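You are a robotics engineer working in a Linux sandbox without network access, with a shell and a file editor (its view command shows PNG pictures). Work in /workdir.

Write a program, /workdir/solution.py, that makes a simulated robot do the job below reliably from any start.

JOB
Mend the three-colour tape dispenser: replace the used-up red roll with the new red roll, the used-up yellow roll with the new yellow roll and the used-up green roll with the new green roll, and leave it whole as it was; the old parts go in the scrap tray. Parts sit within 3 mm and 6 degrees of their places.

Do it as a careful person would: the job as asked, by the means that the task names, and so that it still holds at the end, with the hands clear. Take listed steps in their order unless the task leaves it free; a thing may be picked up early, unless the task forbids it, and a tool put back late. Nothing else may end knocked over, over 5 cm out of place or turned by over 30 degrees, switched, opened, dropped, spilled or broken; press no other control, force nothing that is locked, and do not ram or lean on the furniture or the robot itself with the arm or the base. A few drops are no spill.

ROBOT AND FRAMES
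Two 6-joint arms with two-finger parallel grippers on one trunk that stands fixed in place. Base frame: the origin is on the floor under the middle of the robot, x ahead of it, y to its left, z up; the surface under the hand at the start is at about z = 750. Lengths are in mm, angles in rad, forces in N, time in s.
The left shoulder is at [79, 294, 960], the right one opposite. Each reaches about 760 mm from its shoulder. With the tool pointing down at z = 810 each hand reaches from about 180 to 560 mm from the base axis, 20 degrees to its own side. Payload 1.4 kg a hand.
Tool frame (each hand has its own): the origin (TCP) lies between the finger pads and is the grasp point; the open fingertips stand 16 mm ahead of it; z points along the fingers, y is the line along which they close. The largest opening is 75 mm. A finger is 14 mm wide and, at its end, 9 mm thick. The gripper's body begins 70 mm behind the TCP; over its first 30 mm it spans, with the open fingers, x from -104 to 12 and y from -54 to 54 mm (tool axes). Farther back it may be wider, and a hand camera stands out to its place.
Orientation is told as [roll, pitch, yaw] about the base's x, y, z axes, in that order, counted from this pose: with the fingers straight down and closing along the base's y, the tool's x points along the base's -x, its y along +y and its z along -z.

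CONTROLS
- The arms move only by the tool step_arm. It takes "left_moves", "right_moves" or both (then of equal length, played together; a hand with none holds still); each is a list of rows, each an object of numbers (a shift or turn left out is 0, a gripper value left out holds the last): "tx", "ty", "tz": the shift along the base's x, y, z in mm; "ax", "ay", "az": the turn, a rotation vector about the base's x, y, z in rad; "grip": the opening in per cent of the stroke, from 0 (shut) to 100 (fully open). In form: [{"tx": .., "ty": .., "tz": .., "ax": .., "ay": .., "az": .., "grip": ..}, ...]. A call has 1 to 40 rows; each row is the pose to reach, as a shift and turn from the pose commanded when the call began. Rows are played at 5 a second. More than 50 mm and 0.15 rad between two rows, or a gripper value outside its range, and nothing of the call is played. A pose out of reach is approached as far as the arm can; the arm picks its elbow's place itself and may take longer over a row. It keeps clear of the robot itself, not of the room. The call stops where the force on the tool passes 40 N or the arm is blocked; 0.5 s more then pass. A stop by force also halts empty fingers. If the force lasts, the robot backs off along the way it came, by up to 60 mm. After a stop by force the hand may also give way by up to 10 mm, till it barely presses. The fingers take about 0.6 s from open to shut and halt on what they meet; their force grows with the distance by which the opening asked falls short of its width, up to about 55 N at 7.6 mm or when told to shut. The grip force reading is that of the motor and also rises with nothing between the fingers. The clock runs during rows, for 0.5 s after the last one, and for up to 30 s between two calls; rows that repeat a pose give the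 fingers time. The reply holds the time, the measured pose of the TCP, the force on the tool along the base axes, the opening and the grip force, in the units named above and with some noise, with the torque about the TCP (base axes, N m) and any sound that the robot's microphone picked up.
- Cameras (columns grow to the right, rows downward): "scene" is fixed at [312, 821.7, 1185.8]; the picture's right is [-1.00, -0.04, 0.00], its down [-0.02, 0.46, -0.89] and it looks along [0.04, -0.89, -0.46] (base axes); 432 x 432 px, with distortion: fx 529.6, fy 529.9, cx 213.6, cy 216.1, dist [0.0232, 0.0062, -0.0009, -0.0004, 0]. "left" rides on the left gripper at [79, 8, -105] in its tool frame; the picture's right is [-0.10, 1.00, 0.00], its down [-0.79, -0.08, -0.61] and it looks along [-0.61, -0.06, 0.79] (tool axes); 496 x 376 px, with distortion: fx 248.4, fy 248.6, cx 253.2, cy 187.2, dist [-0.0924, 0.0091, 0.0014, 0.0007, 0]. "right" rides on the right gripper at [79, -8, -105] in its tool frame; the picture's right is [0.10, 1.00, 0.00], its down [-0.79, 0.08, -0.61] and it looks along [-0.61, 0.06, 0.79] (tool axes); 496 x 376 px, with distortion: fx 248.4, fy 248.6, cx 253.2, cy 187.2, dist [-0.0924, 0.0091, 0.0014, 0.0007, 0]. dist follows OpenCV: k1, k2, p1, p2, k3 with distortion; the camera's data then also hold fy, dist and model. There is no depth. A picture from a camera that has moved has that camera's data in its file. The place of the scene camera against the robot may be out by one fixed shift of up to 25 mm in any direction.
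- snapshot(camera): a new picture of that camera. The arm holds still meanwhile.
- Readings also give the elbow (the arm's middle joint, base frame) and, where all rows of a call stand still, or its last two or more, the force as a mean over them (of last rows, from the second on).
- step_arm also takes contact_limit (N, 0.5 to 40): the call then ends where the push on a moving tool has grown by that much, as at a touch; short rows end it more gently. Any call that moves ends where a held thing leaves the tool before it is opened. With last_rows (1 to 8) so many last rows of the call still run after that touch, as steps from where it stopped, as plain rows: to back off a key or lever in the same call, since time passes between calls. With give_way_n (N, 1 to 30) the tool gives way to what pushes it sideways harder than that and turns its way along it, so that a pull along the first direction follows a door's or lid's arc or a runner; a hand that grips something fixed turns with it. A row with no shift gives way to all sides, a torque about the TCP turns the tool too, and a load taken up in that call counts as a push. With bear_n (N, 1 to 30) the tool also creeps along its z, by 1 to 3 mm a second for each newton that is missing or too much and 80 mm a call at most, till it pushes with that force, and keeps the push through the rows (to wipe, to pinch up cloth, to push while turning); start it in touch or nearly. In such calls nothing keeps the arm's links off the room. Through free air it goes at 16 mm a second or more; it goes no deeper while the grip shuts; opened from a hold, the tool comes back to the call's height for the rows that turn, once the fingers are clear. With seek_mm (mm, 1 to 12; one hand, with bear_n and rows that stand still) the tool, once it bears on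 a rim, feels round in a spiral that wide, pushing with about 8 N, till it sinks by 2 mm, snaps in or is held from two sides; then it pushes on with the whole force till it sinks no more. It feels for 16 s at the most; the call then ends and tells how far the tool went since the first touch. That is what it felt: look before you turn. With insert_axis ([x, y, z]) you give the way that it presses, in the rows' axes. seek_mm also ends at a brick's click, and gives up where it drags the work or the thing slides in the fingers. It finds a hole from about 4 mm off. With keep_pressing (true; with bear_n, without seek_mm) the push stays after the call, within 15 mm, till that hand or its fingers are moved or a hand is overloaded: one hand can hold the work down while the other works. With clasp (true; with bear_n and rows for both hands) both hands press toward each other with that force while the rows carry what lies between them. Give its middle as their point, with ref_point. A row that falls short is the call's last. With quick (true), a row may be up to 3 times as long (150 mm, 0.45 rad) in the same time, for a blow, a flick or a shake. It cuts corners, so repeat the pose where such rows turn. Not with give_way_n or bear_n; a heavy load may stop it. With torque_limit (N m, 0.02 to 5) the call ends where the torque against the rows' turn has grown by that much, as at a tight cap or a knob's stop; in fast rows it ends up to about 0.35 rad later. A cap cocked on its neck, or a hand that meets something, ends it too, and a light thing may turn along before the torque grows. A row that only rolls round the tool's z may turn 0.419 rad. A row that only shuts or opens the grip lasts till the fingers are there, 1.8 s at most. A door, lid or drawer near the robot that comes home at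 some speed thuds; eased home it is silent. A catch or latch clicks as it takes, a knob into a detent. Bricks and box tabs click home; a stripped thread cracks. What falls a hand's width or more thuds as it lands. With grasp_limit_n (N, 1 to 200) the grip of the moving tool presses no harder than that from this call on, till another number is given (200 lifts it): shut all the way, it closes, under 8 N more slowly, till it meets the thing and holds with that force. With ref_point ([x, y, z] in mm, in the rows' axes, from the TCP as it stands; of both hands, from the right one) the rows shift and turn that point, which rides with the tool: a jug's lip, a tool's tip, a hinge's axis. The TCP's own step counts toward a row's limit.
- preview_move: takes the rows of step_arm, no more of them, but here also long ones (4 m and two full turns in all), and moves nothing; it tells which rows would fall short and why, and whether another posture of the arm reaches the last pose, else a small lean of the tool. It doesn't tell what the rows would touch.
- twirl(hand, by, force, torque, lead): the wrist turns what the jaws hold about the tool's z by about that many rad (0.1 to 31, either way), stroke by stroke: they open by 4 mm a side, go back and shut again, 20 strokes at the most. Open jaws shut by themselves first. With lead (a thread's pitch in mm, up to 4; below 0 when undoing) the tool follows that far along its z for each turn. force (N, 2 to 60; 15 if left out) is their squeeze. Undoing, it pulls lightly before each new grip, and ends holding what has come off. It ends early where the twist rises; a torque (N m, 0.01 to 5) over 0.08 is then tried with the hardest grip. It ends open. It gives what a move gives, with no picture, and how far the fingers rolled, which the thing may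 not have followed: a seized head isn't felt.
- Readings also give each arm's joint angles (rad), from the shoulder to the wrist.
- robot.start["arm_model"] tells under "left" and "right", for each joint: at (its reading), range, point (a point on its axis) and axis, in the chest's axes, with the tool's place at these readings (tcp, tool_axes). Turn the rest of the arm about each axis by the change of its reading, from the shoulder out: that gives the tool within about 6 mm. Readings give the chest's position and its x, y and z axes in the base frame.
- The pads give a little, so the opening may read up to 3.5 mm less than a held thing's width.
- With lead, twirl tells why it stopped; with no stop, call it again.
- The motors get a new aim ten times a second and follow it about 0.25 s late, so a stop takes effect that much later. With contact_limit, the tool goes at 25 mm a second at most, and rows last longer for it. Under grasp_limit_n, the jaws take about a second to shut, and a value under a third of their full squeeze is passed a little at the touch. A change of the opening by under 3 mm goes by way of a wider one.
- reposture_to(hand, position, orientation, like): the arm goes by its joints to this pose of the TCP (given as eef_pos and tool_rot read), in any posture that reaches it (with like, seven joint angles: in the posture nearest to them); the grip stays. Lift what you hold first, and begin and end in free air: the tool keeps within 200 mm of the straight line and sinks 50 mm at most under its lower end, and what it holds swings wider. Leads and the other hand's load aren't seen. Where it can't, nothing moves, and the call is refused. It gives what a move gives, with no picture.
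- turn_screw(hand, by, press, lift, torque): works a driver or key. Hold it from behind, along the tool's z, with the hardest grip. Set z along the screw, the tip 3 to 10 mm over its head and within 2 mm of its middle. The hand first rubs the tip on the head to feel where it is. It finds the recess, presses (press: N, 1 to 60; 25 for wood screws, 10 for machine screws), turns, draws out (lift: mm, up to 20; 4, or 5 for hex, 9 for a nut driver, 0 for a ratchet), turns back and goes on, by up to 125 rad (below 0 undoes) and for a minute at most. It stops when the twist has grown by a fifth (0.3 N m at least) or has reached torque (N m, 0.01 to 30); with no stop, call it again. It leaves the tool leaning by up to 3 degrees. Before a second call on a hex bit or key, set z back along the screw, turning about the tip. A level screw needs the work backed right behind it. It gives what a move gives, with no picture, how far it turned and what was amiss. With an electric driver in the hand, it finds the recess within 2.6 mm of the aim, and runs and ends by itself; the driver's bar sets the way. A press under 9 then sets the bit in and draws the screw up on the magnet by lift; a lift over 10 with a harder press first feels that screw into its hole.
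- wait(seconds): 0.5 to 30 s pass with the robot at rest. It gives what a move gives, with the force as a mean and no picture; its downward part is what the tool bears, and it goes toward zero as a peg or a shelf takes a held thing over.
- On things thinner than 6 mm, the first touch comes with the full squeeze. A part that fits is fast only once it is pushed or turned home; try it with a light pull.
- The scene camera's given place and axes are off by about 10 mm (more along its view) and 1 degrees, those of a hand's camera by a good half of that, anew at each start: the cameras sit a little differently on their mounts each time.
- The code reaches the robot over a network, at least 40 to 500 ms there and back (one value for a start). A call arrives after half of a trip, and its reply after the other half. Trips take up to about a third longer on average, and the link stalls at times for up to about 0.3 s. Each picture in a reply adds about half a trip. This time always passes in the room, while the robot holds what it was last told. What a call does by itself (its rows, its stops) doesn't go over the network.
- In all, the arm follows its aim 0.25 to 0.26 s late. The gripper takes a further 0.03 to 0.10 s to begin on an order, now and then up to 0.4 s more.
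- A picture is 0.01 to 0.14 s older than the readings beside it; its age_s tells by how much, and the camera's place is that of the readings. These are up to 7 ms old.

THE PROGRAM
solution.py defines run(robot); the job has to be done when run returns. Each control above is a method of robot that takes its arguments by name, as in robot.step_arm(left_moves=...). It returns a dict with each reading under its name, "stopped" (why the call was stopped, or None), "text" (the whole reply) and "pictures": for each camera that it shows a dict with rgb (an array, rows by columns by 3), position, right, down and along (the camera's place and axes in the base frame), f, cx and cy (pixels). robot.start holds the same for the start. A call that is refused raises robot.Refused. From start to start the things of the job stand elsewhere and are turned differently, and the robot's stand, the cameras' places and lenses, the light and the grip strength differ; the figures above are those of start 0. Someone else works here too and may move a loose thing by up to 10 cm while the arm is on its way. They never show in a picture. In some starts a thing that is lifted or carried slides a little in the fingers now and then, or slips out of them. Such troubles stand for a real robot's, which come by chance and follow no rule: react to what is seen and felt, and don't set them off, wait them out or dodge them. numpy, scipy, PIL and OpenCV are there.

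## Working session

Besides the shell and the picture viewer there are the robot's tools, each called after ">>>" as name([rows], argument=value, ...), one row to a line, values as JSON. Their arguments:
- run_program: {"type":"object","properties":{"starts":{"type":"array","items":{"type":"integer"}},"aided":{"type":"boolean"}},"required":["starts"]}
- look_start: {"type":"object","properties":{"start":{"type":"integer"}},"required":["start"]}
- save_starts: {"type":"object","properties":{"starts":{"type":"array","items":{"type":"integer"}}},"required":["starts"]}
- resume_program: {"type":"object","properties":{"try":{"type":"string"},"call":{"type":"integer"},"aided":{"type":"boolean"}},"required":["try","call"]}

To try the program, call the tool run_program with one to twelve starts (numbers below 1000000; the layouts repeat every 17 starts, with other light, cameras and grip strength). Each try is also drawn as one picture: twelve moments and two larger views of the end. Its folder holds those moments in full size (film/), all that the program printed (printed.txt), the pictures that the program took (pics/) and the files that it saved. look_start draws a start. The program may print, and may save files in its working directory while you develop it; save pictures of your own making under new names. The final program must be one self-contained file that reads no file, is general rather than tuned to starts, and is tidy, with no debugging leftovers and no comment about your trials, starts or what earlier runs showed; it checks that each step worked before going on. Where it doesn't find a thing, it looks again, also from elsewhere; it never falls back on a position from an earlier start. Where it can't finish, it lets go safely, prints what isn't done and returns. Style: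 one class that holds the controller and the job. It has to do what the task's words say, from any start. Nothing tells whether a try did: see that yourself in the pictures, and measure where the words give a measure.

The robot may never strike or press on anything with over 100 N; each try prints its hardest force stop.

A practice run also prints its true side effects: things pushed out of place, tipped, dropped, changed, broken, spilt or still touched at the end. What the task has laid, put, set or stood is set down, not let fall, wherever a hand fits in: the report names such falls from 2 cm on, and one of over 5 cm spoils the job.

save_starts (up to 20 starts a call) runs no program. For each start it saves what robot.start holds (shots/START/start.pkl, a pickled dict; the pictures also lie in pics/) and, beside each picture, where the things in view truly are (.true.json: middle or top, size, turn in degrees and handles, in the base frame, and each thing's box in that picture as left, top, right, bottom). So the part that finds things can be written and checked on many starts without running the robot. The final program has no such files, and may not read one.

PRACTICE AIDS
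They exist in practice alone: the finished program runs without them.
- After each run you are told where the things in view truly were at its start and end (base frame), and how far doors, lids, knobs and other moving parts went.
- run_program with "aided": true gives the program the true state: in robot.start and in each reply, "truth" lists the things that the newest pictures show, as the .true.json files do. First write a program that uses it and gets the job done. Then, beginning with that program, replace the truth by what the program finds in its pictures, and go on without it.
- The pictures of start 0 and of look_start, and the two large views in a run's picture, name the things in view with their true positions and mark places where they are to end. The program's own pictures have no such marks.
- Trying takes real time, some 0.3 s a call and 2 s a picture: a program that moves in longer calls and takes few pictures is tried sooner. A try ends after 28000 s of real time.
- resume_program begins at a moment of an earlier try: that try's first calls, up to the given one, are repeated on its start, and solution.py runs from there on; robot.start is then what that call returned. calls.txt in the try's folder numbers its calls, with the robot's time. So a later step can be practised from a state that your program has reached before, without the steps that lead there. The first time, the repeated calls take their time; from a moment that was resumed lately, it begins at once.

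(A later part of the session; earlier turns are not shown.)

>>> run_program(starts=[238,239,240,241,242,243,244,245,250,251,252,253])

```text
start 238: the program ran to its end; ended at 833 s after 396 calls; force stops 0; side effects: none; picture: runs/041_start238/film.png
truly, at the start (base frame, mm): three-colour tape dispenser middle [370.0, 90.0, 778.0], turned -143.0 degrees; ribbed spindle middle [427.0, 104.0, 795.0], turned -147.0 degrees; ribbed spindle middle [384.0, 72.0, 795.0], turned -147.0 degrees; ribbed spindle middle [341.0, 39.0, 795.0], turned -147.0 degrees; red roll middle [572.0, -43.0, 759.0], turned -55.0 degrees; yellow roll middle [265.0, -298.0, 759.0], turned 68.0 degrees; green roll middle [370.0, -93.0, 759.0], turned 177.0 degrees; used-up red roll middle [427.0, 104.0, 795.0], turned 38.0 degrees; used-up yellow roll middle [384.0, 72.0, 795.0], turned 38.0 degrees; used-up green roll middle [341.0, 39.0, 795.0], turned 38.0 degrees; scrap top [471.0, 338.0, 754.0], turned -86.0 degrees; scrap tray middle [471.0, 338.0, 762.0], turned -86.0 degrees; supply tray middle [471.0, -228.0, 756.0], turned -95.0 degrees; clear tape roll middle [601.0, -122.0, 756.0], turned -90.0 degrees; empty tape core middle [622.0, 33.0, 787.0], turned 100.0 degrees; tape spindle middle [622.0, 37.0, 787.0], turned 90.0 degrees
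truly, at the end (base frame, mm): three-colour tape dispenser middle [370.0, 90.0, 778.0], turned -143.0 degrees; ribbed spindle middle [428.0, 104.0, 795.0], turned -53.0 degrees; ribbed spindle middle [385.0, 72.0, 795.0], turned -53.0 degrees; ribbed spindle middle [342.0, 40.0, 795.0], turned 127.0 degrees; red roll middle [428.0, 104.0, 795.0], turned -53.0 degrees; yellow roll middle [385.0, 72.0, 795.0], turned 127.0 degrees; green roll middle [342.0, 40.0, 795.0], turned -53.0 degrees; used-up red roll middle [521.0, 348.0, 771.0], turned -86.0 degrees; used-up yellow roll middle [415.0, 331.0, 771.0], turned 94.0 degrees; used-up green roll middle [475.0, 333.0, 771.0], turned 94.0 degrees; scrap top [471.0, 338.0, 754.0], turned -86.0 degrees; scrap tray middle [471.0, 338.0, 762.0], turned -86.0 degrees; supply tray middle [471.0, -228.0, 756.0], turned -95.0 degrees; stapler arm middle [331.0, -701.0, 791.0], turned to -0.0 degrees (shut 0.0, open 9.0); stapler middle [330.0, -700.0, 766.0], turned -20.0 degrees; front right aerial middle [670.0, 403.0, 820.0], turned to -16.2 degrees (shut 0.0, open -75.0)
truly, parts that move: front right aerial turns from 0 (shut) to -75 (open) degrees: -16.2 at the start, -16.2 to -16.2 on the way, -16.2 at the end; stapler arm turns from 0 (shut) to 9 (open) degrees: -0 at the start, -0 to -0 on the way, -0 at the end; tape end slides from 0 (shut) to 90 (open) mm: 0 at the start, 0 to 0 on the way, 0 at the end; right aerial turns from 0 (shut) to -75 (open) degrees: -5.1 at the start, -5.1 to -5.1 on the way, -5.1 at the end
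the new red roll has moved in the right hand
the right arm stopped: stopped in row 6 (right hand): the held thing left the tool; the commanded pose is now the measured one
The dispenser is mended.

start 239: the program ran to its end; ended at 802 s after 370 calls; force stops 0; side effects: none; picture: runs/041_start239/film.png
truly, at the start (base frame, mm): three-colour tape dispenser middle [326.0, -95.0, 778.0], turned -81.0 degrees; ribbed spindle middle [341.0, -38.0, 795.0], turned -86.0 degrees; ribbed spindle middle [349.0, -92.0, 795.0], turned -86.0 degrees; ribbed spindle middle [357.0, -145.0, 795.0], turned -86.0 degrees; red roll middle [493.0, -200.0, 759.0], turned 99.0 degrees; yellow roll middle [347.0, -333.0, 763.0], turned -116.0 degrees; green roll middle [370.0, -428.0, 759.0], turned -16.0 degrees; used-up red roll middle [341.0, -38.0, 795.0], turned 99.0 degrees; used-up yellow roll middle [349.0, -92.0, 795.0], turned 99.0 degrees; used-up green roll middle [357.0, -145.0, 795.0], turned 99.0 degrees; scrap top [422.0, 154.0, 754.0], turned -120.0 degrees; scrap tray middle [422.0, 154.0, 762.0], turned -120.0 degrees; supply tray middle [349.0, -346.0, 756.0], turned -90.0 degrees; clear tape roll middle [551.0, -272.0, 756.0], turned -90.0 degrees; empty tape core middle [572.0, -117.0, 787.0], turned 100.0 degrees; tape spindle middle [572.0, -113.0, 787.0], turned 90.0 degrees
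truly, at the end (base frame, mm): three-colour tape dispenser middle [327.0, -95.0, 778.0], turned -81.0 degrees; ribbed spindle middle [341.0, -38.0, 795.0], turned 9.0 degrees; ribbed spindle middle [349.0, -91.0, 795.0], turned -171.0 degrees; ribbed spindle middle [358.0, -144.0, 795.0], turned -171.0 degrees; red roll middle [341.0, -38.0, 795.0], turned 9.0 degrees; yellow roll middle [349.0, -91.0, 795.0], turned -171.0 degrees; green roll middle [358.0, -144.0, 795.0], turned -171.0 degrees; used-up red roll middle [469.0, 127.0, 771.0], turned -120.0 degrees; used-up yellow roll middle [378.0, 185.0, 771.0], turned -120.0 degrees; used-up green roll middle [424.0, 160.0, 771.0], turned -120.0 degrees; scrap top [422.0, 154.0, 754.0], turned -120.0 degrees; supply tray middle [348.0, -345.0, 756.0], turned -90.0 degrees; scrap tray middle [422.0, 154.0, 762.0], turned -120.0 degrees; tape end middle [527.0, -271.0, 756.0], slid to 0.0 (shut 0.0, open 90.0); clear tape roll middle [551.0, -272.0, 756.0], turned -90.0 degrees; empty tape core middle [572.0, -117.0, 787.0], turned 100.0 degrees
truly, parts that move: front right aerial turns from 0 (shut) to -75 (open) degrees: -16.2 at the start, -16.2 to -16.2 on the way, -16.2 at the end; tape end slides from 0 (shut) to 90 (open) mm: 0 at the start, 0 to 0 on the way, 0 at the end; front left aerial turns from 0 (shut) to 75 (open) degrees: 63.7 at the start, 63.7 to 63.7 on the way, 63.7 at the end; right aerial turns from 0 (shut) to -75 (open) degrees: -5.1 at the start, -5.1 to -5.1 on the way, -5.1 at the end; pairing button slides from 0 (shut) to 2 (open) mm: -0 at the start, -0 to -0 on the way, -0 at the end
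The dispenser is mended.

start 240: the program ran to its end; ended at 852 s after 437 calls; force stops 0; side effects: none; picture: runs/041_start240/film.png
truly, at the start (base frame, mm): three-colour tape dispenser middle [349.0, 109.0, 778.0], turned -35.0 degrees; ribbed spindle middle [318.0, 159.0, 795.0], turned -40.0 degrees; ribbed spindle middle [362.0, 128.0, 795.0], turned -40.0 degrees; ribbed spindle middle [406.0, 97.0, 795.0], turned -40.0 degrees; red roll middle [395.0, -140.0, 763.0], turned -90.0 degrees; yellow roll middle [318.0, -145.0, 763.0], turned 103.0 degrees; green roll middle [354.0, -259.0, 759.0], turned 147.0 degrees; used-up red roll middle [318.0, 159.0, 795.0], turned 146.0 degrees; used-up yellow roll middle [362.0, 128.0, 795.0], turned 146.0 degrees; used-up green roll middle [406.0, 97.0, 795.0], turned 146.0 degrees; scrap top [486.0, 331.0, 754.0], turned -102.0 degrees; supply tray middle [395.0, -140.0, 756.0], turned -90.0 degrees; scrap tray middle [486.0, 331.0, 762.0], turned -102.0 degrees; clear tape roll middle [601.0, -72.0, 756.0], turned -90.0 degrees; tape spindle middle [622.0, 87.0, 787.0], turned 90.0 degrees; empty tape core middle [622.0, 84.0, 787.0], turned 100.0 degrees
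truly, at the end (base frame, mm): three-colour tape dispenser middle [349.0, 109.0, 778.0], turned -35.0 degrees; ribbed spindle middle [318.0, 159.0, 795.0], turned 56.0 degrees; ribbed spindle middle [362.0, 128.0, 795.0], turned 56.0 degrees; ribbed spindle middle [406.0, 97.0, 795.0], turned 56.0 degrees; yellow roll middle [362.0, 128.0, 795.0], turned -124.0 degrees; green roll middle [406.0, 97.0, 795.0], turned 56.0 degrees; used-up red roll middle [538.0, 317.0, 771.0], turned 79.0 degrees; used-up yellow roll middle [437.0, 339.0, 771.0], turned -102.0 degrees; used-up green roll middle [492.0, 363.0, 771.0], turned -57.0 degrees; scrap tray middle [486.0, 331.0, 762.0], turned -102.0 degrees; stapler arm middle [331.0, -650.0, 791.0], turned to -0.0 degrees (shut 0.0, open 9.0); stapler middle [330.0, -650.0, 766.0], turned -20.0 degrees; supply tray middle [395.0, -140.0, 756.0], turned -90.0 degrees; highlighter middle [490.0, -650.0, 759.0], turned -10.0 degrees; front right aerial middle [670.0, 453.0, 820.0], turned to -16.2 degrees (shut 0.0, open -75.0); pen middle [430.0, -750.0, 755.0], turned -65.0 degrees
truly, parts that move: front right aerial turns from 0 (shut) to -75 (open) degrees: -16.2 at the start, -16.2 to -16.2 on the way, -16.2 at the end; stapler arm turns from 0 (shut) to 9 (open) degrees: -0 at the start, -0 to -0 on the way, -0 at the end; tape end slides from 0 (shut) to 90 (open) mm: 0 at the start, 0 to 0 on the way, 0 at the end; right aerial turns from 0 (shut) to -75 (open) degrees: -5.1 at the start, -5.1 to -5.1 on the way, -5.1 at the end
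the used-up yellow roll has moved in the left hand
the used-up yellow roll has moved in the left hand
the used-up yellow roll is out of the right hand's reach
the right arm stopped: stopped in row 6 (right hand): the held thing left the tool; the commanded pose is now the measured one
The dispenser is mended.

start 241: the program ran to its end; ended at 931 s after 413 calls; force stops 0; side effects: none; picture: runs/041_start241/film.png
truly, at the start (base frame, mm): three-colour tape dispenser middle [313.0, 83.0, 778.0], turned -93.0 degrees; ribbed spindle middle [339.0, 136.0, 795.0], turned -97.0 degrees; ribbed spindle middle [336.0, 82.0, 795.0], turned -97.0 degrees; ribbed spindle middle [334.0, 28.0, 795.0], turned -97.0 degrees; red roll middle [336.0, -65.0, 759.0], turned -174.0 degrees; yellow roll middle [541.0, 126.0, 759.0], turned 168.0 degrees; green roll middle [465.0, -294.0, 759.0], turned -32.0 degrees; used-up red roll middle [339.0, 136.0, 795.0], turned 88.0 degrees; used-up yellow roll middle [336.0, 82.0, 795.0], turned 88.0 degrees; used-up green roll middle [334.0, 28.0, 795.0], turned 88.0 degrees; scrap top [401.0, 344.0, 754.0], turned -95.0 degrees; supply tray middle [395.0, -190.0, 756.0], turned -90.0 degrees; scrap tray middle [401.0, 344.0, 762.0], turned -95.0 degrees; clear tape roll middle [601.0, -122.0, 756.0], turned -90.0 degrees; empty tape core middle [622.0, 33.0, 787.0], turned 100.0 degrees; tape spindle middle [622.0, 37.0, 787.0], turned 90.0 degrees
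truly, at the end (base frame, mm): three-colour tape dispenser middle [313.0, 83.0, 778.0], turned -93.0 degrees; ribbed spindle middle [339.0, 135.0, 795.0], turned -3.0 degrees; ribbed spindle middle [336.0, 82.0, 795.0], turned 178.0 degrees; ribbed spindle middle [334.0, 27.0, 795.0], turned 178.0 degrees; red roll middle [339.0, 135.0, 795.0], turned -3.0 degrees; yellow roll middle [336.0, 82.0, 795.0], turned -2.0 degrees; green roll middle [334.0, 27.0, 795.0], turned 178.0 degrees; used-up red roll middle [453.0, 337.0, 771.0], turned 85.0 degrees; used-up yellow roll middle [352.0, 353.0, 771.0], turned -95.0 degrees; used-up green roll middle [405.0, 350.0, 771.0], turned -96.0 degrees; scrap top [401.0, 344.0, 754.0], turned -95.0 degrees; scrap tray middle [401.0, 344.0, 762.0], turned -95.0 degrees; supply tray middle [395.0, -190.0, 756.0], turned -90.0 degrees; stapler arm middle [331.0, -701.0, 791.0], turned to -0.0 degrees (shut 0.0, open 9.0); stapler middle [330.0, -700.0, 766.0], turned -20.0 degrees; front right aerial middle [670.0, 403.0, 820.0], turned to -16.2 degrees (shut 0.0, open -75.0)
truly, parts that move: front right aerial turns from 0 (shut) to -75 (open) degrees: -16.2 at the start, -16.2 to -16.2 on the way, -16.2 at the end; stapler arm turns from 0 (shut) to 9 (open) degrees: -0 at the start, -0 to -0 on the way, -0 at the end; tape end slides from 0 (shut) to 90 (open) mm: 0 at the start, 0 to 0 on the way, 0 at the end; right aerial turns from 0 (shut) to -75 (open) degrees: -5.1 at the start, -5.1 to -5.1 on the way, -5.1 at the end
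the right arm stopped: stopped in row 5 (right hand): the held thing left the tool; the commanded pose is now the measured one
The dispenser is mended.

start 242: the program ran to its end; ended at 691 s after 362 calls; force stops 0; side effects: none; picture: runs/041_start242/film.png
truly, at the start (base frame, mm): three-colour tape dispenser middle [434.0, 32.0, 778.0], turned -83.0 degrees; ribbed spindle middle [450.0, 88.0, 795.0], turned -87.0 degrees; ribbed spindle middle [457.0, 35.0, 795.0], turned -87.0 degrees; ribbed spindle middle [464.0, -19.0, 795.0], turned -87.0 degrees; red roll middle [499.0, -121.0, 759.0], turned -4.0 degrees; yellow roll middle [331.0, -157.0, 759.0], turned -103.0 degrees; green roll middle [377.0, -328.0, 759.0], turned -12.0 degrees; used-up red roll middle [450.0, 88.0, 795.0], turned 98.0 degrees; used-up yellow roll middle [457.0, 35.0, 795.0], turned 98.0 degrees; used-up green roll middle [464.0, -19.0, 795.0], turned 98.0 degrees; scrap top [367.0, 261.0, 754.0], turned -108.0 degrees; scrap tray middle [367.0, 261.0, 762.0], turned -108.0 degrees; supply tray middle [395.0, -240.0, 756.0], turned -90.0 degrees; clear tape roll middle [601.0, -172.0, 756.0], turned -90.0 degrees; empty tape core middle [622.0, -17.0, 787.0], turned 100.0 degrees; tape spindle middle [622.0, -13.0, 787.0], turned 90.0 degrees
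truly, at the end (base frame, mm): three-colour tape dispenser middle [434.0, 32.0, 778.0], turned -82.0 degrees; ribbed spindle middle [450.0, 88.0, 795.0], turned -171.0 degrees; ribbed spindle middle [457.0, 35.0, 795.0], turned 8.0 degrees; ribbed spindle middle [464.0, -18.0, 795.0], turned -172.0 degrees; red roll middle [450.0, 88.0, 795.0], turned -172.0 degrees; yellow roll middle [457.0, 35.0, 795.0], turned 8.0 degrees; green roll middle [464.0, -18.0, 795.0], turned -172.0 degrees; used-up red roll middle [416.0, 240.0, 771.0], turned 72.0 degrees; used-up yellow roll middle [343.0, 275.0, 771.0], turned -108.0 degrees; used-up green roll middle [357.0, 235.0, 771.0], turned 27.0 degrees; scrap tray middle [367.0, 261.0, 762.0], turned -108.0 degrees; supply tray middle [395.0, -240.0, 756.0], turned -90.0 degrees; stapler arm middle [331.0, -751.0, 791.0], turned to -0.0 degrees (shut 0.0, open 9.0); front right aerial middle [670.0, 353.0, 820.0], turned to -16.2 degrees (shut 0.0, open -75.0); stapler middle [330.0, -750.0, 766.0], turned -20.0 degrees; network plug middle [676.0, 429.0, 779.0], turned -99.0 degrees
truly, parts that move: tape end slides from 0 (shut) to 90 (open) mm: 0 at the start, 0 to 0 on the way, 0 at the end; front right aerial turns from 0 (shut) to -75 (open) degrees: -16.2 at the start, -16.2 to -16.2 on the way, -16.2 at the end; stapler arm turns from 0 (shut) to 9 (open) degrees: -0 at the start, -0 to -0 on the way, -0 at the end
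The dispenser is mended.

start 243: the program ran to its end; ended at 725 s after 385 calls; force stops 0; side effects: none; picture: runs/041_start243/film.png
truly, at the start (base frame, mm): three-colour tape dispenser middle [371.0, 147.0, 778.0], turned -145.0 degrees; ribbed spindle middle [429.0, 159.0, 795.0], turned -150.0 degrees; ribbed spindle middle [384.0, 128.0, 795.0], turned -150.0 degrees; ribbed spindle middle [340.0, 98.0, 795.0], turned -150.0 degrees; red roll middle [308.0, -262.0, 759.0], turned 74.0 degrees; yellow roll middle [492.0, -243.0, 759.0], turned -88.0 degrees; green roll middle [360.0, -116.0, 763.0], turned -103.0 degrees; used-up red roll middle [429.0, 159.0, 795.0], turned 35.0 degrees; used-up yellow roll middle [384.0, 128.0, 795.0], turned 35.0 degrees; used-up green roll middle [340.0, 98.0, 795.0], turned 35.0 degrees; scrap top [356.0, 364.0, 754.0], turned -102.0 degrees; scrap tray middle [356.0, 364.0, 762.0], turned -102.0 degrees; supply tray middle [407.0, -135.0, 756.0], turned -88.0 degrees; clear tape roll middle [601.0, -72.0, 756.0], turned -90.0 degrees; tape spindle middle [622.0, 87.0, 787.0], turned 90.0 degrees; empty tape core middle [622.0, 83.0, 787.0], turned 100.0 degrees
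truly, at the end (base frame, mm): three-colour tape dispenser middle [371.0, 147.0, 778.0], turned -145.0 degrees; ribbed spindle middle [429.0, 159.0, 795.0], turned -56.0 degrees; ribbed spindle middle [385.0, 129.0, 795.0], turned 125.0 degrees; ribbed spindle middle [340.0, 98.0, 795.0], turned -56.0 degrees; red roll middle [429.0, 159.0, 795.0], turned 124.0 degrees; yellow roll middle [385.0, 129.0, 795.0], turned 125.0 degrees; green roll middle [340.0, 98.0, 795.0], turned -56.0 degrees; used-up red roll middle [407.0, 358.0, 771.0], turned -102.0 degrees; used-up yellow roll middle [332.0, 399.0, 771.0], turned -57.0 degrees; used-up green roll middle [355.0, 342.0, 771.0], turned -57.0 degrees; scrap top [356.0, 364.0, 754.0], turned -102.0 degrees; scrap tray middle [356.0, 364.0, 762.0], turned -102.0 degrees; stapler arm middle [331.0, -651.0, 791.0], turned to -0.0 degrees (shut 0.0, open 9.0); stapler middle [330.0, -650.0, 766.0], turned -20.0 degrees; supply tray middle [407.0, -135.0, 756.0], turned -88.0 degrees; highlighter middle [490.0, -650.0, 759.0], turned -10.0 degrees
truly, parts that move: front right aerial turns from 0 (shut) to -75 (open) degrees: -16.2 at the start, -16.2 to -16.2 on the way, -16.2 at the end; stapler arm turns from 0 (shut) to 9 (open) degrees: -0 at the start, -0 to -0 on the way, -0 at the end; tape end slides from 0 (shut) to 90 (open) mm: 0 at the start, 0 to 0 on the way, 0 at the end
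The dispenser is mended.

start 244: the program ran to its end; ended at 898 s after 422 calls; force stops 0; side effects: none; picture: runs/041_start244/film.png
truly, at the start (base frame, mm): three-colour tape dispenser middle [322.0, -61.0, 778.0], turned -74.0 degrees; ribbed spindle middle [329.0, -2.0, 795.0], turned -78.0 degrees; ribbed spindle middle [344.0, -54.0, 795.0], turned -78.0 degrees; ribbed spindle middle [359.0, -106.0, 795.0], turned -78.0 degrees; red roll middle [186.0, -455.0, 759.0], turned 172.0 degrees; yellow roll middle [328.0, -231.0, 759.0], turned -40.0 degrees; green roll middle [429.0, -230.0, 759.0], turned 2.0 degrees; used-up red roll middle [329.0, -2.0, 795.0], turned 107.0 degrees; used-up yellow roll middle [344.0, -54.0, 795.0], turned 107.0 degrees; used-up green roll middle [359.0, -106.0, 795.0], turned 107.0 degrees; scrap top [355.0, 173.0, 754.0], turned -81.0 degrees; supply tray middle [295.0, -340.0, 756.0], turned -90.0 degrees; scrap tray middle [355.0, 173.0, 762.0], turned -81.0 degrees; clear tape roll middle [501.0, -272.0, 756.0], turned -90.0 degrees; tape spindle middle [522.0, -113.0, 787.0], turned 90.0 degrees; empty tape core middle [522.0, -117.0, 787.0], turned 100.0 degrees
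truly, at the end (base frame, mm): three-colour tape dispenser middle [322.0, -61.0, 778.0], turned -74.0 degrees; ribbed spindle middle [329.0, -2.0, 795.0], turned -163.0 degrees; ribbed spindle middle [344.0, -54.0, 795.0], turned -163.0 degrees; ribbed spindle middle [359.0, -105.0, 795.0], turned -164.0 degrees; red roll middle [329.0, -2.0, 795.0], turned -163.0 degrees; yellow roll middle [344.0, -54.0, 795.0], turned -163.0 degrees; green roll middle [359.0, -105.0, 795.0], turned -164.0 degrees; used-up red roll middle [406.0, 178.0, 771.0], turned 99.0 degrees; used-up yellow roll middle [336.0, 148.0, 771.0], turned -126.0 degrees; used-up green roll middle [377.0, 207.0, 771.0], turned -126.0 degrees; scrap top [355.0, 173.0, 754.0], turned -81.0 degrees; supply tray middle [295.0, -340.0, 756.0], turned -90.0 degrees; scrap tray middle [355.0, 173.0, 762.0], turned -81.0 degrees; clear tape roll middle [501.0, -272.0, 756.0], turned -90.0 degrees; front right aerial middle [570.0, 253.0, 820.0], turned to -16.2 degrees (shut 0.0, open -75.0); network plug middle [576.0, 329.0, 779.0], turned -99.0 degrees
truly, parts that move: front right aerial turns from 0 (shut) to -75 (open) degrees: -16.2 at the start, -16.2 to -16.2 on the way, -16.2 at the end; tape end slides from 0 (shut) to 90 (open) mm: 0 at the start, 0 to 0 on the way, 0 at the end; right aerial turns from 0 (shut) to -75 (open) degrees: -5.1 at the start, -5.1 to -5.1 on the way, -5.1 at the end; pairing button slides from 0 (shut) to 2 (open) mm: -0 at the start, -0 to -0 on the way, -0 at the end
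the spindle has come loose in the new green roll
The dispenser is mended.

start 245: the program ran to its end; ended at 740 s after 365 calls; force stops 0; side effects: none; picture: runs/041_start245/film.png
truly, at the start (base frame, mm): three-colour tape dispenser middle [435.0, 107.0, 778.0], turned -131.0 degrees; ribbed spindle middle [488.0, 133.0, 795.0], turned -135.0 degrees; ribbed spindle middle [453.0, 92.0, 795.0], turned -135.0 degrees; ribbed spindle middle [417.0, 51.0, 795.0], turned -135.0 degrees; red roll middle [486.0, -102.0, 763.0], turned -160.0 degrees; yellow roll middle [393.0, -76.0, 763.0], turned 178.0 degrees; green roll middle [313.0, -188.0, 759.0], turned 158.0 degrees; used-up red roll middle [488.0, 133.0, 795.0], turned 50.0 degrees; used-up yellow roll middle [453.0, 92.0, 795.0], turned 50.0 degrees; used-up green roll middle [417.0, 51.0, 795.0], turned 50.0 degrees; scrap top [497.0, 326.0, 754.0], turned -79.0 degrees; scrap tray middle [497.0, 326.0, 762.0], turned -79.0 degrees; supply tray middle [445.0, -90.0, 756.0], turned -90.0 degrees; tape spindle middle [672.0, 137.0, 787.0], turned 90.0 degrees; empty tape core middle [672.0, 133.0, 787.0], turned 100.0 degrees; tape dispenser middle [662.0, 137.0, 776.0], turned -90.0 degrees
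truly, at the end (base frame, mm): three-colour tape dispenser middle [435.0, 107.0, 778.0], turned -131.0 degrees; ribbed spindle middle [488.0, 133.0, 795.0], turned -42.0 degrees; ribbed spindle middle [453.0, 92.0, 795.0], turned -41.0 degrees; ribbed spindle middle [418.0, 51.0, 795.0], turned -41.0 degrees; red roll middle [488.0, 133.0, 795.0], turned -42.0 degrees; yellow roll middle [453.0, 92.0, 795.0], turned -41.0 degrees; green roll middle [418.0, 51.0, 795.0], turned -41.0 degrees; used-up red roll middle [550.0, 342.0, 771.0], turned -79.0 degrees; used-up yellow roll middle [440.0, 320.0, 771.0], turned -80.0 degrees; used-up green roll middle [491.0, 322.0, 771.0], turned 101.0 degrees; scrap top [497.0, 326.0, 754.0], turned -79.0 degrees; stapler arm middle [381.0, -601.0, 791.0], turned to -0.0 degrees (shut 0.0, open 9.0); scrap tray middle [497.0, 326.0, 762.0], turned -79.0 degrees; stapler middle [380.0, -600.0, 766.0], turned -20.0 degrees; highlighter middle [540.0, -600.0, 759.0], turned -10.0 degrees; supply tray middle [445.0, -90.0, 756.0], turned -90.0 degrees
truly, parts that move: stapler arm turns from 0 (shut) to 9 (open) degrees: -0 at the start, -0 to -0 on the way, -0 at the end; tape end slides from 0 (shut) to 90 (open) mm: 0 at the start, 0 to 0 on the way, 0 at the end; front right aerial turns from 0 (shut) to -75 (open) degrees: -16.2 at the start, -16.2 to -16.2 on the way, -16.2 at the end
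The dispenser is mended.

start 250: the program ran to its end; ended at 775 s after 387 calls; force stops 0; side effects: none; picture: runs/041_start250/film.png
truly, at the start (base frame, mm): three-colour tape dispenser middle [297.0, 49.0, 778.0], turned -130.0 degrees; ribbed spindle middle [349.0, 76.0, 795.0], turned -135.0 degrees; ribbed spindle middle [314.0, 35.0, 795.0], turned -135.0 degrees; ribbed spindle middle [279.0, -7.0, 795.0], turned -135.0 degrees; red roll middle [232.0, -138.0, 759.0], turned -164.0 degrees; yellow roll middle [416.0, -126.0, 759.0], turned -4.0 degrees; green roll middle [324.0, -271.0, 763.0], turned -122.0 degrees; used-up red roll middle [349.0, 76.0, 795.0], turned 50.0 degrees; used-up yellow roll middle [314.0, 35.0, 795.0], turned 50.0 degrees; used-up green roll middle [279.0, -7.0, 795.0], turned 50.0 degrees; scrap top [415.0, 280.0, 754.0], turned -116.0 degrees; supply tray middle [307.0, -263.0, 756.0], turned -91.0 degrees; scrap tray middle [415.0, 280.0, 762.0], turned -116.0 degrees; clear tape roll middle [551.0, -172.0, 756.0], turned -90.0 degrees; empty tape core middle [572.0, -17.0, 787.0], turned 100.0 degrees; tape spindle middle [572.0, -13.0, 787.0], turned 90.0 degrees
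truly, at the end (base frame, mm): three-colour tape dispenser middle [297.0, 49.0, 778.0], turned -130.0 degrees; ribbed spindle middle [349.0, 75.0, 795.0], turned 139.0 degrees; ribbed spindle middle [315.0, 35.0, 795.0], turned 140.0 degrees; ribbed spindle middle [280.0, -6.0, 795.0], turned 140.0 degrees; red roll middle [349.0, 75.0, 795.0], turned -41.0 degrees; yellow roll middle [315.0, 35.0, 795.0], turned 140.0 degrees; green roll middle [280.0, -6.0, 795.0], turned 140.0 degrees; used-up red roll middle [467.0, 262.0, 771.0], turned -116.0 degrees; used-up yellow roll middle [373.0, 305.0, 771.0], turned -116.0 degrees; used-up green roll middle [424.0, 309.0, 771.0], turned -71.0 degrees; scrap top [415.0, 280.0, 754.0], turned -116.0 degrees; supply tray middle [307.0, -263.0, 756.0], turned -91.0 degrees; scrap tray middle [415.0, 280.0, 762.0], turned -116.0 degrees; stapler arm middle [281.0, -751.0, 791.0], turned to -0.0 degrees (shut 0.0, open 9.0); clear tape roll middle [551.0, -172.0, 756.0], turned -90.0 degrees; stapler middle [280.0, -750.0, 766.0], turned -20.0 degrees
truly, parts that move: front right aerial turns from 0 (shut) to -75 (open) degrees: -16.2 at the start, -16.2 to -16.2 on the way, -16.2 at the end; tape end slides from 0 (shut) to 90 (open) mm: 0 at the start, 0 to 0 on the way, 0 at the end; stapler arm turns from 0 (shut) to 9 (open) degrees: -0 at the start, -0 to -0 on the way, -0 at the end; pairing button slides from 0 (shut) to 2 (open) mm: -0 at the start, -0 to -0 on the way, -0 at the end; right aerial turns from 0 (shut) to -75 (open) degrees: -5.1 at the start, -5.1 to -5.1 on the way, -5.1 at the end; wi-fi button slides from 0 (shut) to 2 (open) mm: -0 at the start, -0 to -0 on the way, -0 at the end
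The dispenser is mended.

start 251: the program ran to its end; ended at 826 s after 402 calls; force stops 0; side effects: none; picture: runs/041_start251/film.png
truly, at the start (base frame, mm): three-colour tape dispenser middle [375.0, -9.0, 778.0], turned -128.0 degrees; ribbed spindle middle [426.0, 19.0, 795.0], turned -132.0 degrees; ribbed spindle middle [393.0, -23.0, 795.0], turned -132.0 degrees; ribbed spindle middle [360.0, -66.0, 795.0], turned -132.0 degrees; red roll middle [476.0, -284.0, 763.0], turned -52.0 degrees; yellow roll middle [340.0, -404.0, 759.0], turned 141.0 degrees; green roll middle [263.0, -193.0, 759.0], turned 84.0 degrees; used-up red roll middle [426.0, 19.0, 795.0], turned 53.0 degrees; used-up yellow roll middle [393.0, -23.0, 795.0], turned 53.0 degrees; used-up green roll middle [360.0, -66.0, 795.0], turned 53.0 degrees; scrap top [388.0, 237.0, 754.0], turned -85.0 degrees; supply tray middle [395.0, -290.0, 756.0], turned -90.0 degrees; scrap tray middle [388.0, 237.0, 762.0], turned -85.0 degrees; clear tape roll middle [601.0, -222.0, 756.0], turned -90.0 degrees; empty tape core middle [622.0, -67.0, 787.0], turned 100.0 degrees; tape spindle middle [622.0, -63.0, 787.0], turned 90.0 degrees
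truly, at the end (base frame, mm): three-colour tape dispenser middle [375.0, -9.0, 778.0], turned -128.0 degrees; ribbed spindle middle [426.0, 20.0, 795.0], turned 142.0 degrees; ribbed spindle middle [393.0, -22.0, 795.0], turned -38.0 degrees; ribbed spindle middle [359.0, -66.0, 795.0], turned 142.0 degrees; red roll middle [426.0, 20.0, 795.0], turned 142.0 degrees; yellow roll middle [393.0, -22.0, 795.0], turned -38.0 degrees; green roll middle [359.0, -66.0, 795.0], turned -38.0 degrees; used-up red roll middle [441.0, 238.0, 771.0], turned 95.0 degrees; used-up yellow roll middle [376.0, 239.0, 771.0], turned -85.0 degrees; used-up green roll middle [345.0, 206.0, 771.0], turned 139.0 degrees; scrap top [388.0, 237.0, 754.0], turned -85.0 degrees; supply tray middle [395.0, -290.0, 756.0], turned -90.0 degrees; scrap tray middle [388.0, 237.0, 762.0], turned -85.0 degrees; front right aerial middle [670.0, 303.0, 820.0], turned to -16.2 degrees (shut 0.0, open -75.0); clear tape roll middle [601.0, -222.0, 756.0], turned -90.0 degrees; stapler arm middle [331.0, -801.0, 791.0], turned to -0.0 degrees (shut 0.0, open 9.0)
truly, parts that move: front right aerial turns from 0 (shut) to -75 (open) degrees: -16.2 at the start, -16.2 to -16.2 on the way, -16.2 at the end; right aerial turns from 0 (shut) to -75 (open) degrees: -5.1 at the start, -5.1 to -5.1 on the way, -5.1 at the end; tape end slides from 0 (shut) to 90 (open) mm: 0 at the start, 0 to 0 on the way, 0 at the end; router power button slides from 0 (shut) to 2 (open) mm: -0 at the start, -0 to -0 on the way, -0 at the end; stapler arm turns from 0 (shut) to 9 (open) degrees: -0 at the start, -0 to -0 on the way, -0 at the end; pairing button slides from 0 (shut) to 2 (open) mm: -0 at the start, -0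 to -0 on the way, -0 at the end
the right arm stopped: stopped in row 7 (right hand): the held thing left the tool; the commanded pose is now the measured one
the place in the scrap tray is taken
The dispenser is mended.

start 252: the program ran to its end; ended at 845 s after 445 calls; force stops 0; side effects: none; picture: runs/041_start252/film.png
truly, at the start (base frame, mm): three-colour tape dispenser middle [462.0, -36.0, 778.0], turned -58.0 degrees; ribbed spindle middle [453.0, 22.0, 795.0], turned -62.0 degrees; ribbed spindle middle [482.0, -24.0, 795.0], turned -62.0 degrees; ribbed spindle middle [510.0, -70.0, 795.0], turned -62.0 degrees; red roll middle [418.0, -298.0, 763.0], turned -85.0 degrees; yellow roll middle [486.0, -375.0, 759.0], turned 50.0 degrees; green roll middle [505.0, -274.0, 763.0], turned 25.0 degrees; used-up red roll middle [453.0, 22.0, 795.0], turned 123.0 degrees; used-up yellow roll middle [482.0, -24.0, 795.0], turned 123.0 degrees; used-up green roll middle [510.0, -70.0, 795.0], turned 123.0 degrees; scrap top [411.0, 190.0, 754.0], turned -98.0 degrees; scrap tray middle [411.0, 190.0, 762.0], turned -98.0 degrees; supply tray middle [418.0, -297.0, 756.0], turned -85.0 degrees; clear tape roll middle [651.0, -222.0, 756.0], turned -90.0 degrees; tape spindle middle [672.0, -63.0, 787.0], turned 90.0 degrees; empty tape core middle [672.0, -67.0, 787.0], turned 100.0 degrees
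truly, at the end (base frame, mm): three-colour tape dispenser middle [462.0, -36.0, 778.0], turned -58.0 degrees; ribbed spindle middle [454.0, 21.0, 795.0], turned -148.0 degrees; ribbed spindle middle [482.0, -25.0, 795.0], turned 32.0 degrees; ribbed spindle middle [510.0, -69.0, 795.0], turned 31.0 degrees; red roll middle [454.0, 21.0, 795.0], turned -148.0 degrees; yellow roll middle [482.0, -25.0, 795.0], turned 32.0 degrees; green roll middle [510.0, -69.0, 795.0], turned -149.0 degrees; used-up red roll middle [467.0, 187.0, 771.0], turned -98.0 degrees; used-up yellow roll middle [359.0, 203.0, 771.0], turned -98.0 degrees; used-up green roll middle [402.0, 164.0, 771.0], turned -8.0 degrees; scrap top [411.0, 190.0, 754.0], turned -98.0 degrees; supply tray middle [418.0, -297.0, 756.0], turned -85.0 degrees; scrap tray middle [411.0, 190.0, 762.0], turned -98.0 degrees; clear tape roll middle [651.0, -222.0, 756.0], turned -90.0 degrees
truly, parts that move: front right aerial turns from 0 (shut) to -75 (open) degrees: -16.2 at the start, -16.2 to -16.2 on the way, -16.2 at the end; stapler arm turns from 0 (shut) to 9 (open) degrees: -0 at the start, -0 to -0 on the way, -0 at the end; tape end slides from 0 (shut) to 90 (open) mm: 0 at the start, 0 to 0 on the way, 0 at the end; right aerial turns from 0 (shut) to -75 (open) degrees: -5.1 at the start, -5.1 to -5.1 on the way, -5.1 at the end
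the new yellow roll does not sit in its bay
The dispenser is mended.

start 253: the program ran to its end; ended at 723 s after 370 calls; force stops 0; side effects: none; picture: runs/041_start253/film.png
truly, at the start (base frame, mm): three-colour tape dispenser middle [338.0, -117.0, 778.0], turned -108.0 degrees; ribbed spindle middle [377.0, -73.0, 795.0], turned -113.0 degrees; ribbed spindle middle [360.0, -124.0, 795.0], turned -113.0 degrees; ribbed spindle middle [343.0, -176.0, 795.0], turned -113.0 degrees; red roll middle [450.0, -461.0, 759.0], turned -106.0 degrees; yellow roll middle [380.0, -316.0, 763.0], turned -169.0 degrees; green roll middle [504.0, -245.0, 759.0], turned 160.0 degrees; used-up red roll middle [377.0, -73.0, 795.0], turned 72.0 degrees; used-up yellow roll middle [360.0, -124.0, 795.0], turned 72.0 degrees; used-up green roll middle [343.0, -176.0, 795.0], turned 72.0 degrees; scrap top [413.0, 132.0, 754.0], turned -58.0 degrees; supply tray middle [395.0, -340.0, 756.0], turned -90.0 degrees; scrap tray middle [413.0, 132.0, 762.0], turned -58.0 degrees; clear tape roll middle [601.0, -272.0, 756.0], turned -90.0 degrees; tape spindle middle [622.0, -113.0, 787.0], turned 90.0 degrees; empty tape core middle [622.0, -116.0, 787.0], turned 100.0 degrees
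truly, at the end (base frame, mm): three-colour tape dispenser middle [338.0, -117.0, 778.0], turned -108.0 degrees; ribbed spindle middle [377.0, -72.0, 795.0], turned 162.0 degrees; ribbed spindle middle [360.0, -123.0, 795.0], turned 162.0 degrees; ribbed spindle middle [343.0, -175.0, 795.0], turned -18.0 degrees; red roll middle [377.0, -72.0, 795.0], turned 162.0 degrees; yellow roll middle [360.0, -123.0, 795.0], turned 162.0 degrees; green roll middle [343.0, -175.0, 795.0], turned 162.0 degrees; used-up red roll middle [419.0, 163.0, 771.0], turned 77.0 degrees; used-up yellow roll middle [404.0, 100.0, 771.0], turned -103.0 degrees; used-up green roll middle [471.0, 139.0, 771.0], turned -102.0 degrees; scrap top [413.0, 132.0, 754.0], turned -58.0 degrees; supply tray middle [395.0, -340.0, 756.0], turned -90.0 degrees; scrap tray middle [413.0, 132.0, 762.0], turned -58.0 degrees; tape end middle [577.0, -271.0, 756.0], slid to 0.0 (shut 0.0, open 90.0); clear tape roll middle [601.0, -272.0, 756.0], turned -90.0 degrees; front right aerial middle [670.0, 253.0, 820.0], turned to -16.2 degrees (shut 0.0, open -75.0)
truly, parts that move: front right aerial turns from 0 (shut) to -75 (open) degrees: -16.2 at the start, -16.2 to -16.2 on the way, -16.2 at the end; tape end slides from 0 (shut) to 90 (open) mm: 0 at the start, 0 to 0 on the way, 0 at the end; right aerial turns from 0 (shut) to -75 (open) degrees: -5.1 at the start, -5.1 to -5.1 on the way, -5.1 at the end
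The dispenser is mended.
```

View /workdir/runs/041_start240/film.png

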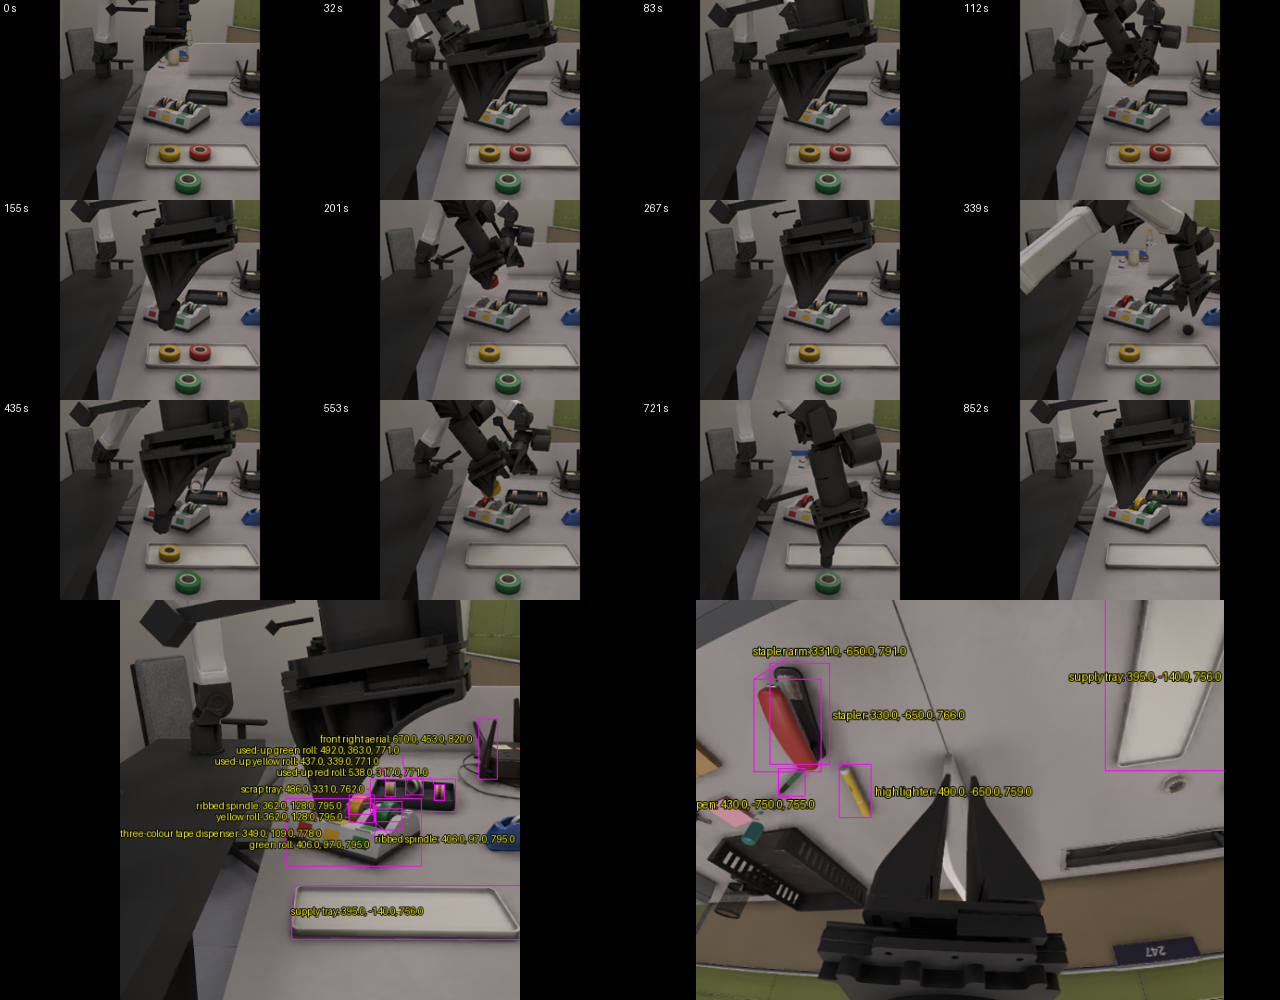

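```bash
cd /workdir && ls runs/041_start240 | head; head -c 600 runs/041_start240/calls.txt; echo; for s in 238 240 241 251; do echo "## $s"; grep -n -i "left the tool\|thud" runs/041_start$s/calls.txt | cut -c1-200; done; ls runs/041_start240/pics | head -5
```

```text
calls.txt
film
film.png
pics
printed.txt
solution.py
1 4.6 s step_arm
2 8.3 s step_arm
3 11.1 s step_arm
4 11.2 s snapshot
5 14.0 s step_arm
6 14.2 s snapshot
7 16.0 s step_arm
8 16.1 s snapshot
9 20.2 s step_arm
10 20.3 s snapshot
11 24.3 s step_arm
12 24.4 s snapshot
13 31.8 s step_arm
14 31.9 s snapshot
15 35.9 s step_arm
16 36.1 s snapshot
17 40.3 s step_arm
18 40.4 s snapshot
19 45.1 s step_arm
20 45.2 s snapshot
21 48.4 s step_arm
22 48.5 s snapshot
23 72.3 s step_arm
24 72.4 s snapshot
25 74.3 s step_arm
26 75.3 s step_arm
27 76.3 s step_arm
28 77.3 s step_arm
29 78.2 s step_arm
30 79.0 s step_arm
31 80.8 s step_arm
32 82.5 s step_arm
33 
## 238
## 240
## 241
## 251
000_left.json
000_left.png
000_right.json
000_right.png
000_scene.json
```

```bash
cd /workdir && printf "import sys; sys.path.insert(0,'/workdir')\nfrom dev import run\n" > solution.py && ls runs/041_start240/pics | tail -4
```

```text
468_left.json
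468_left.png
482_left.json
482_left.png
```

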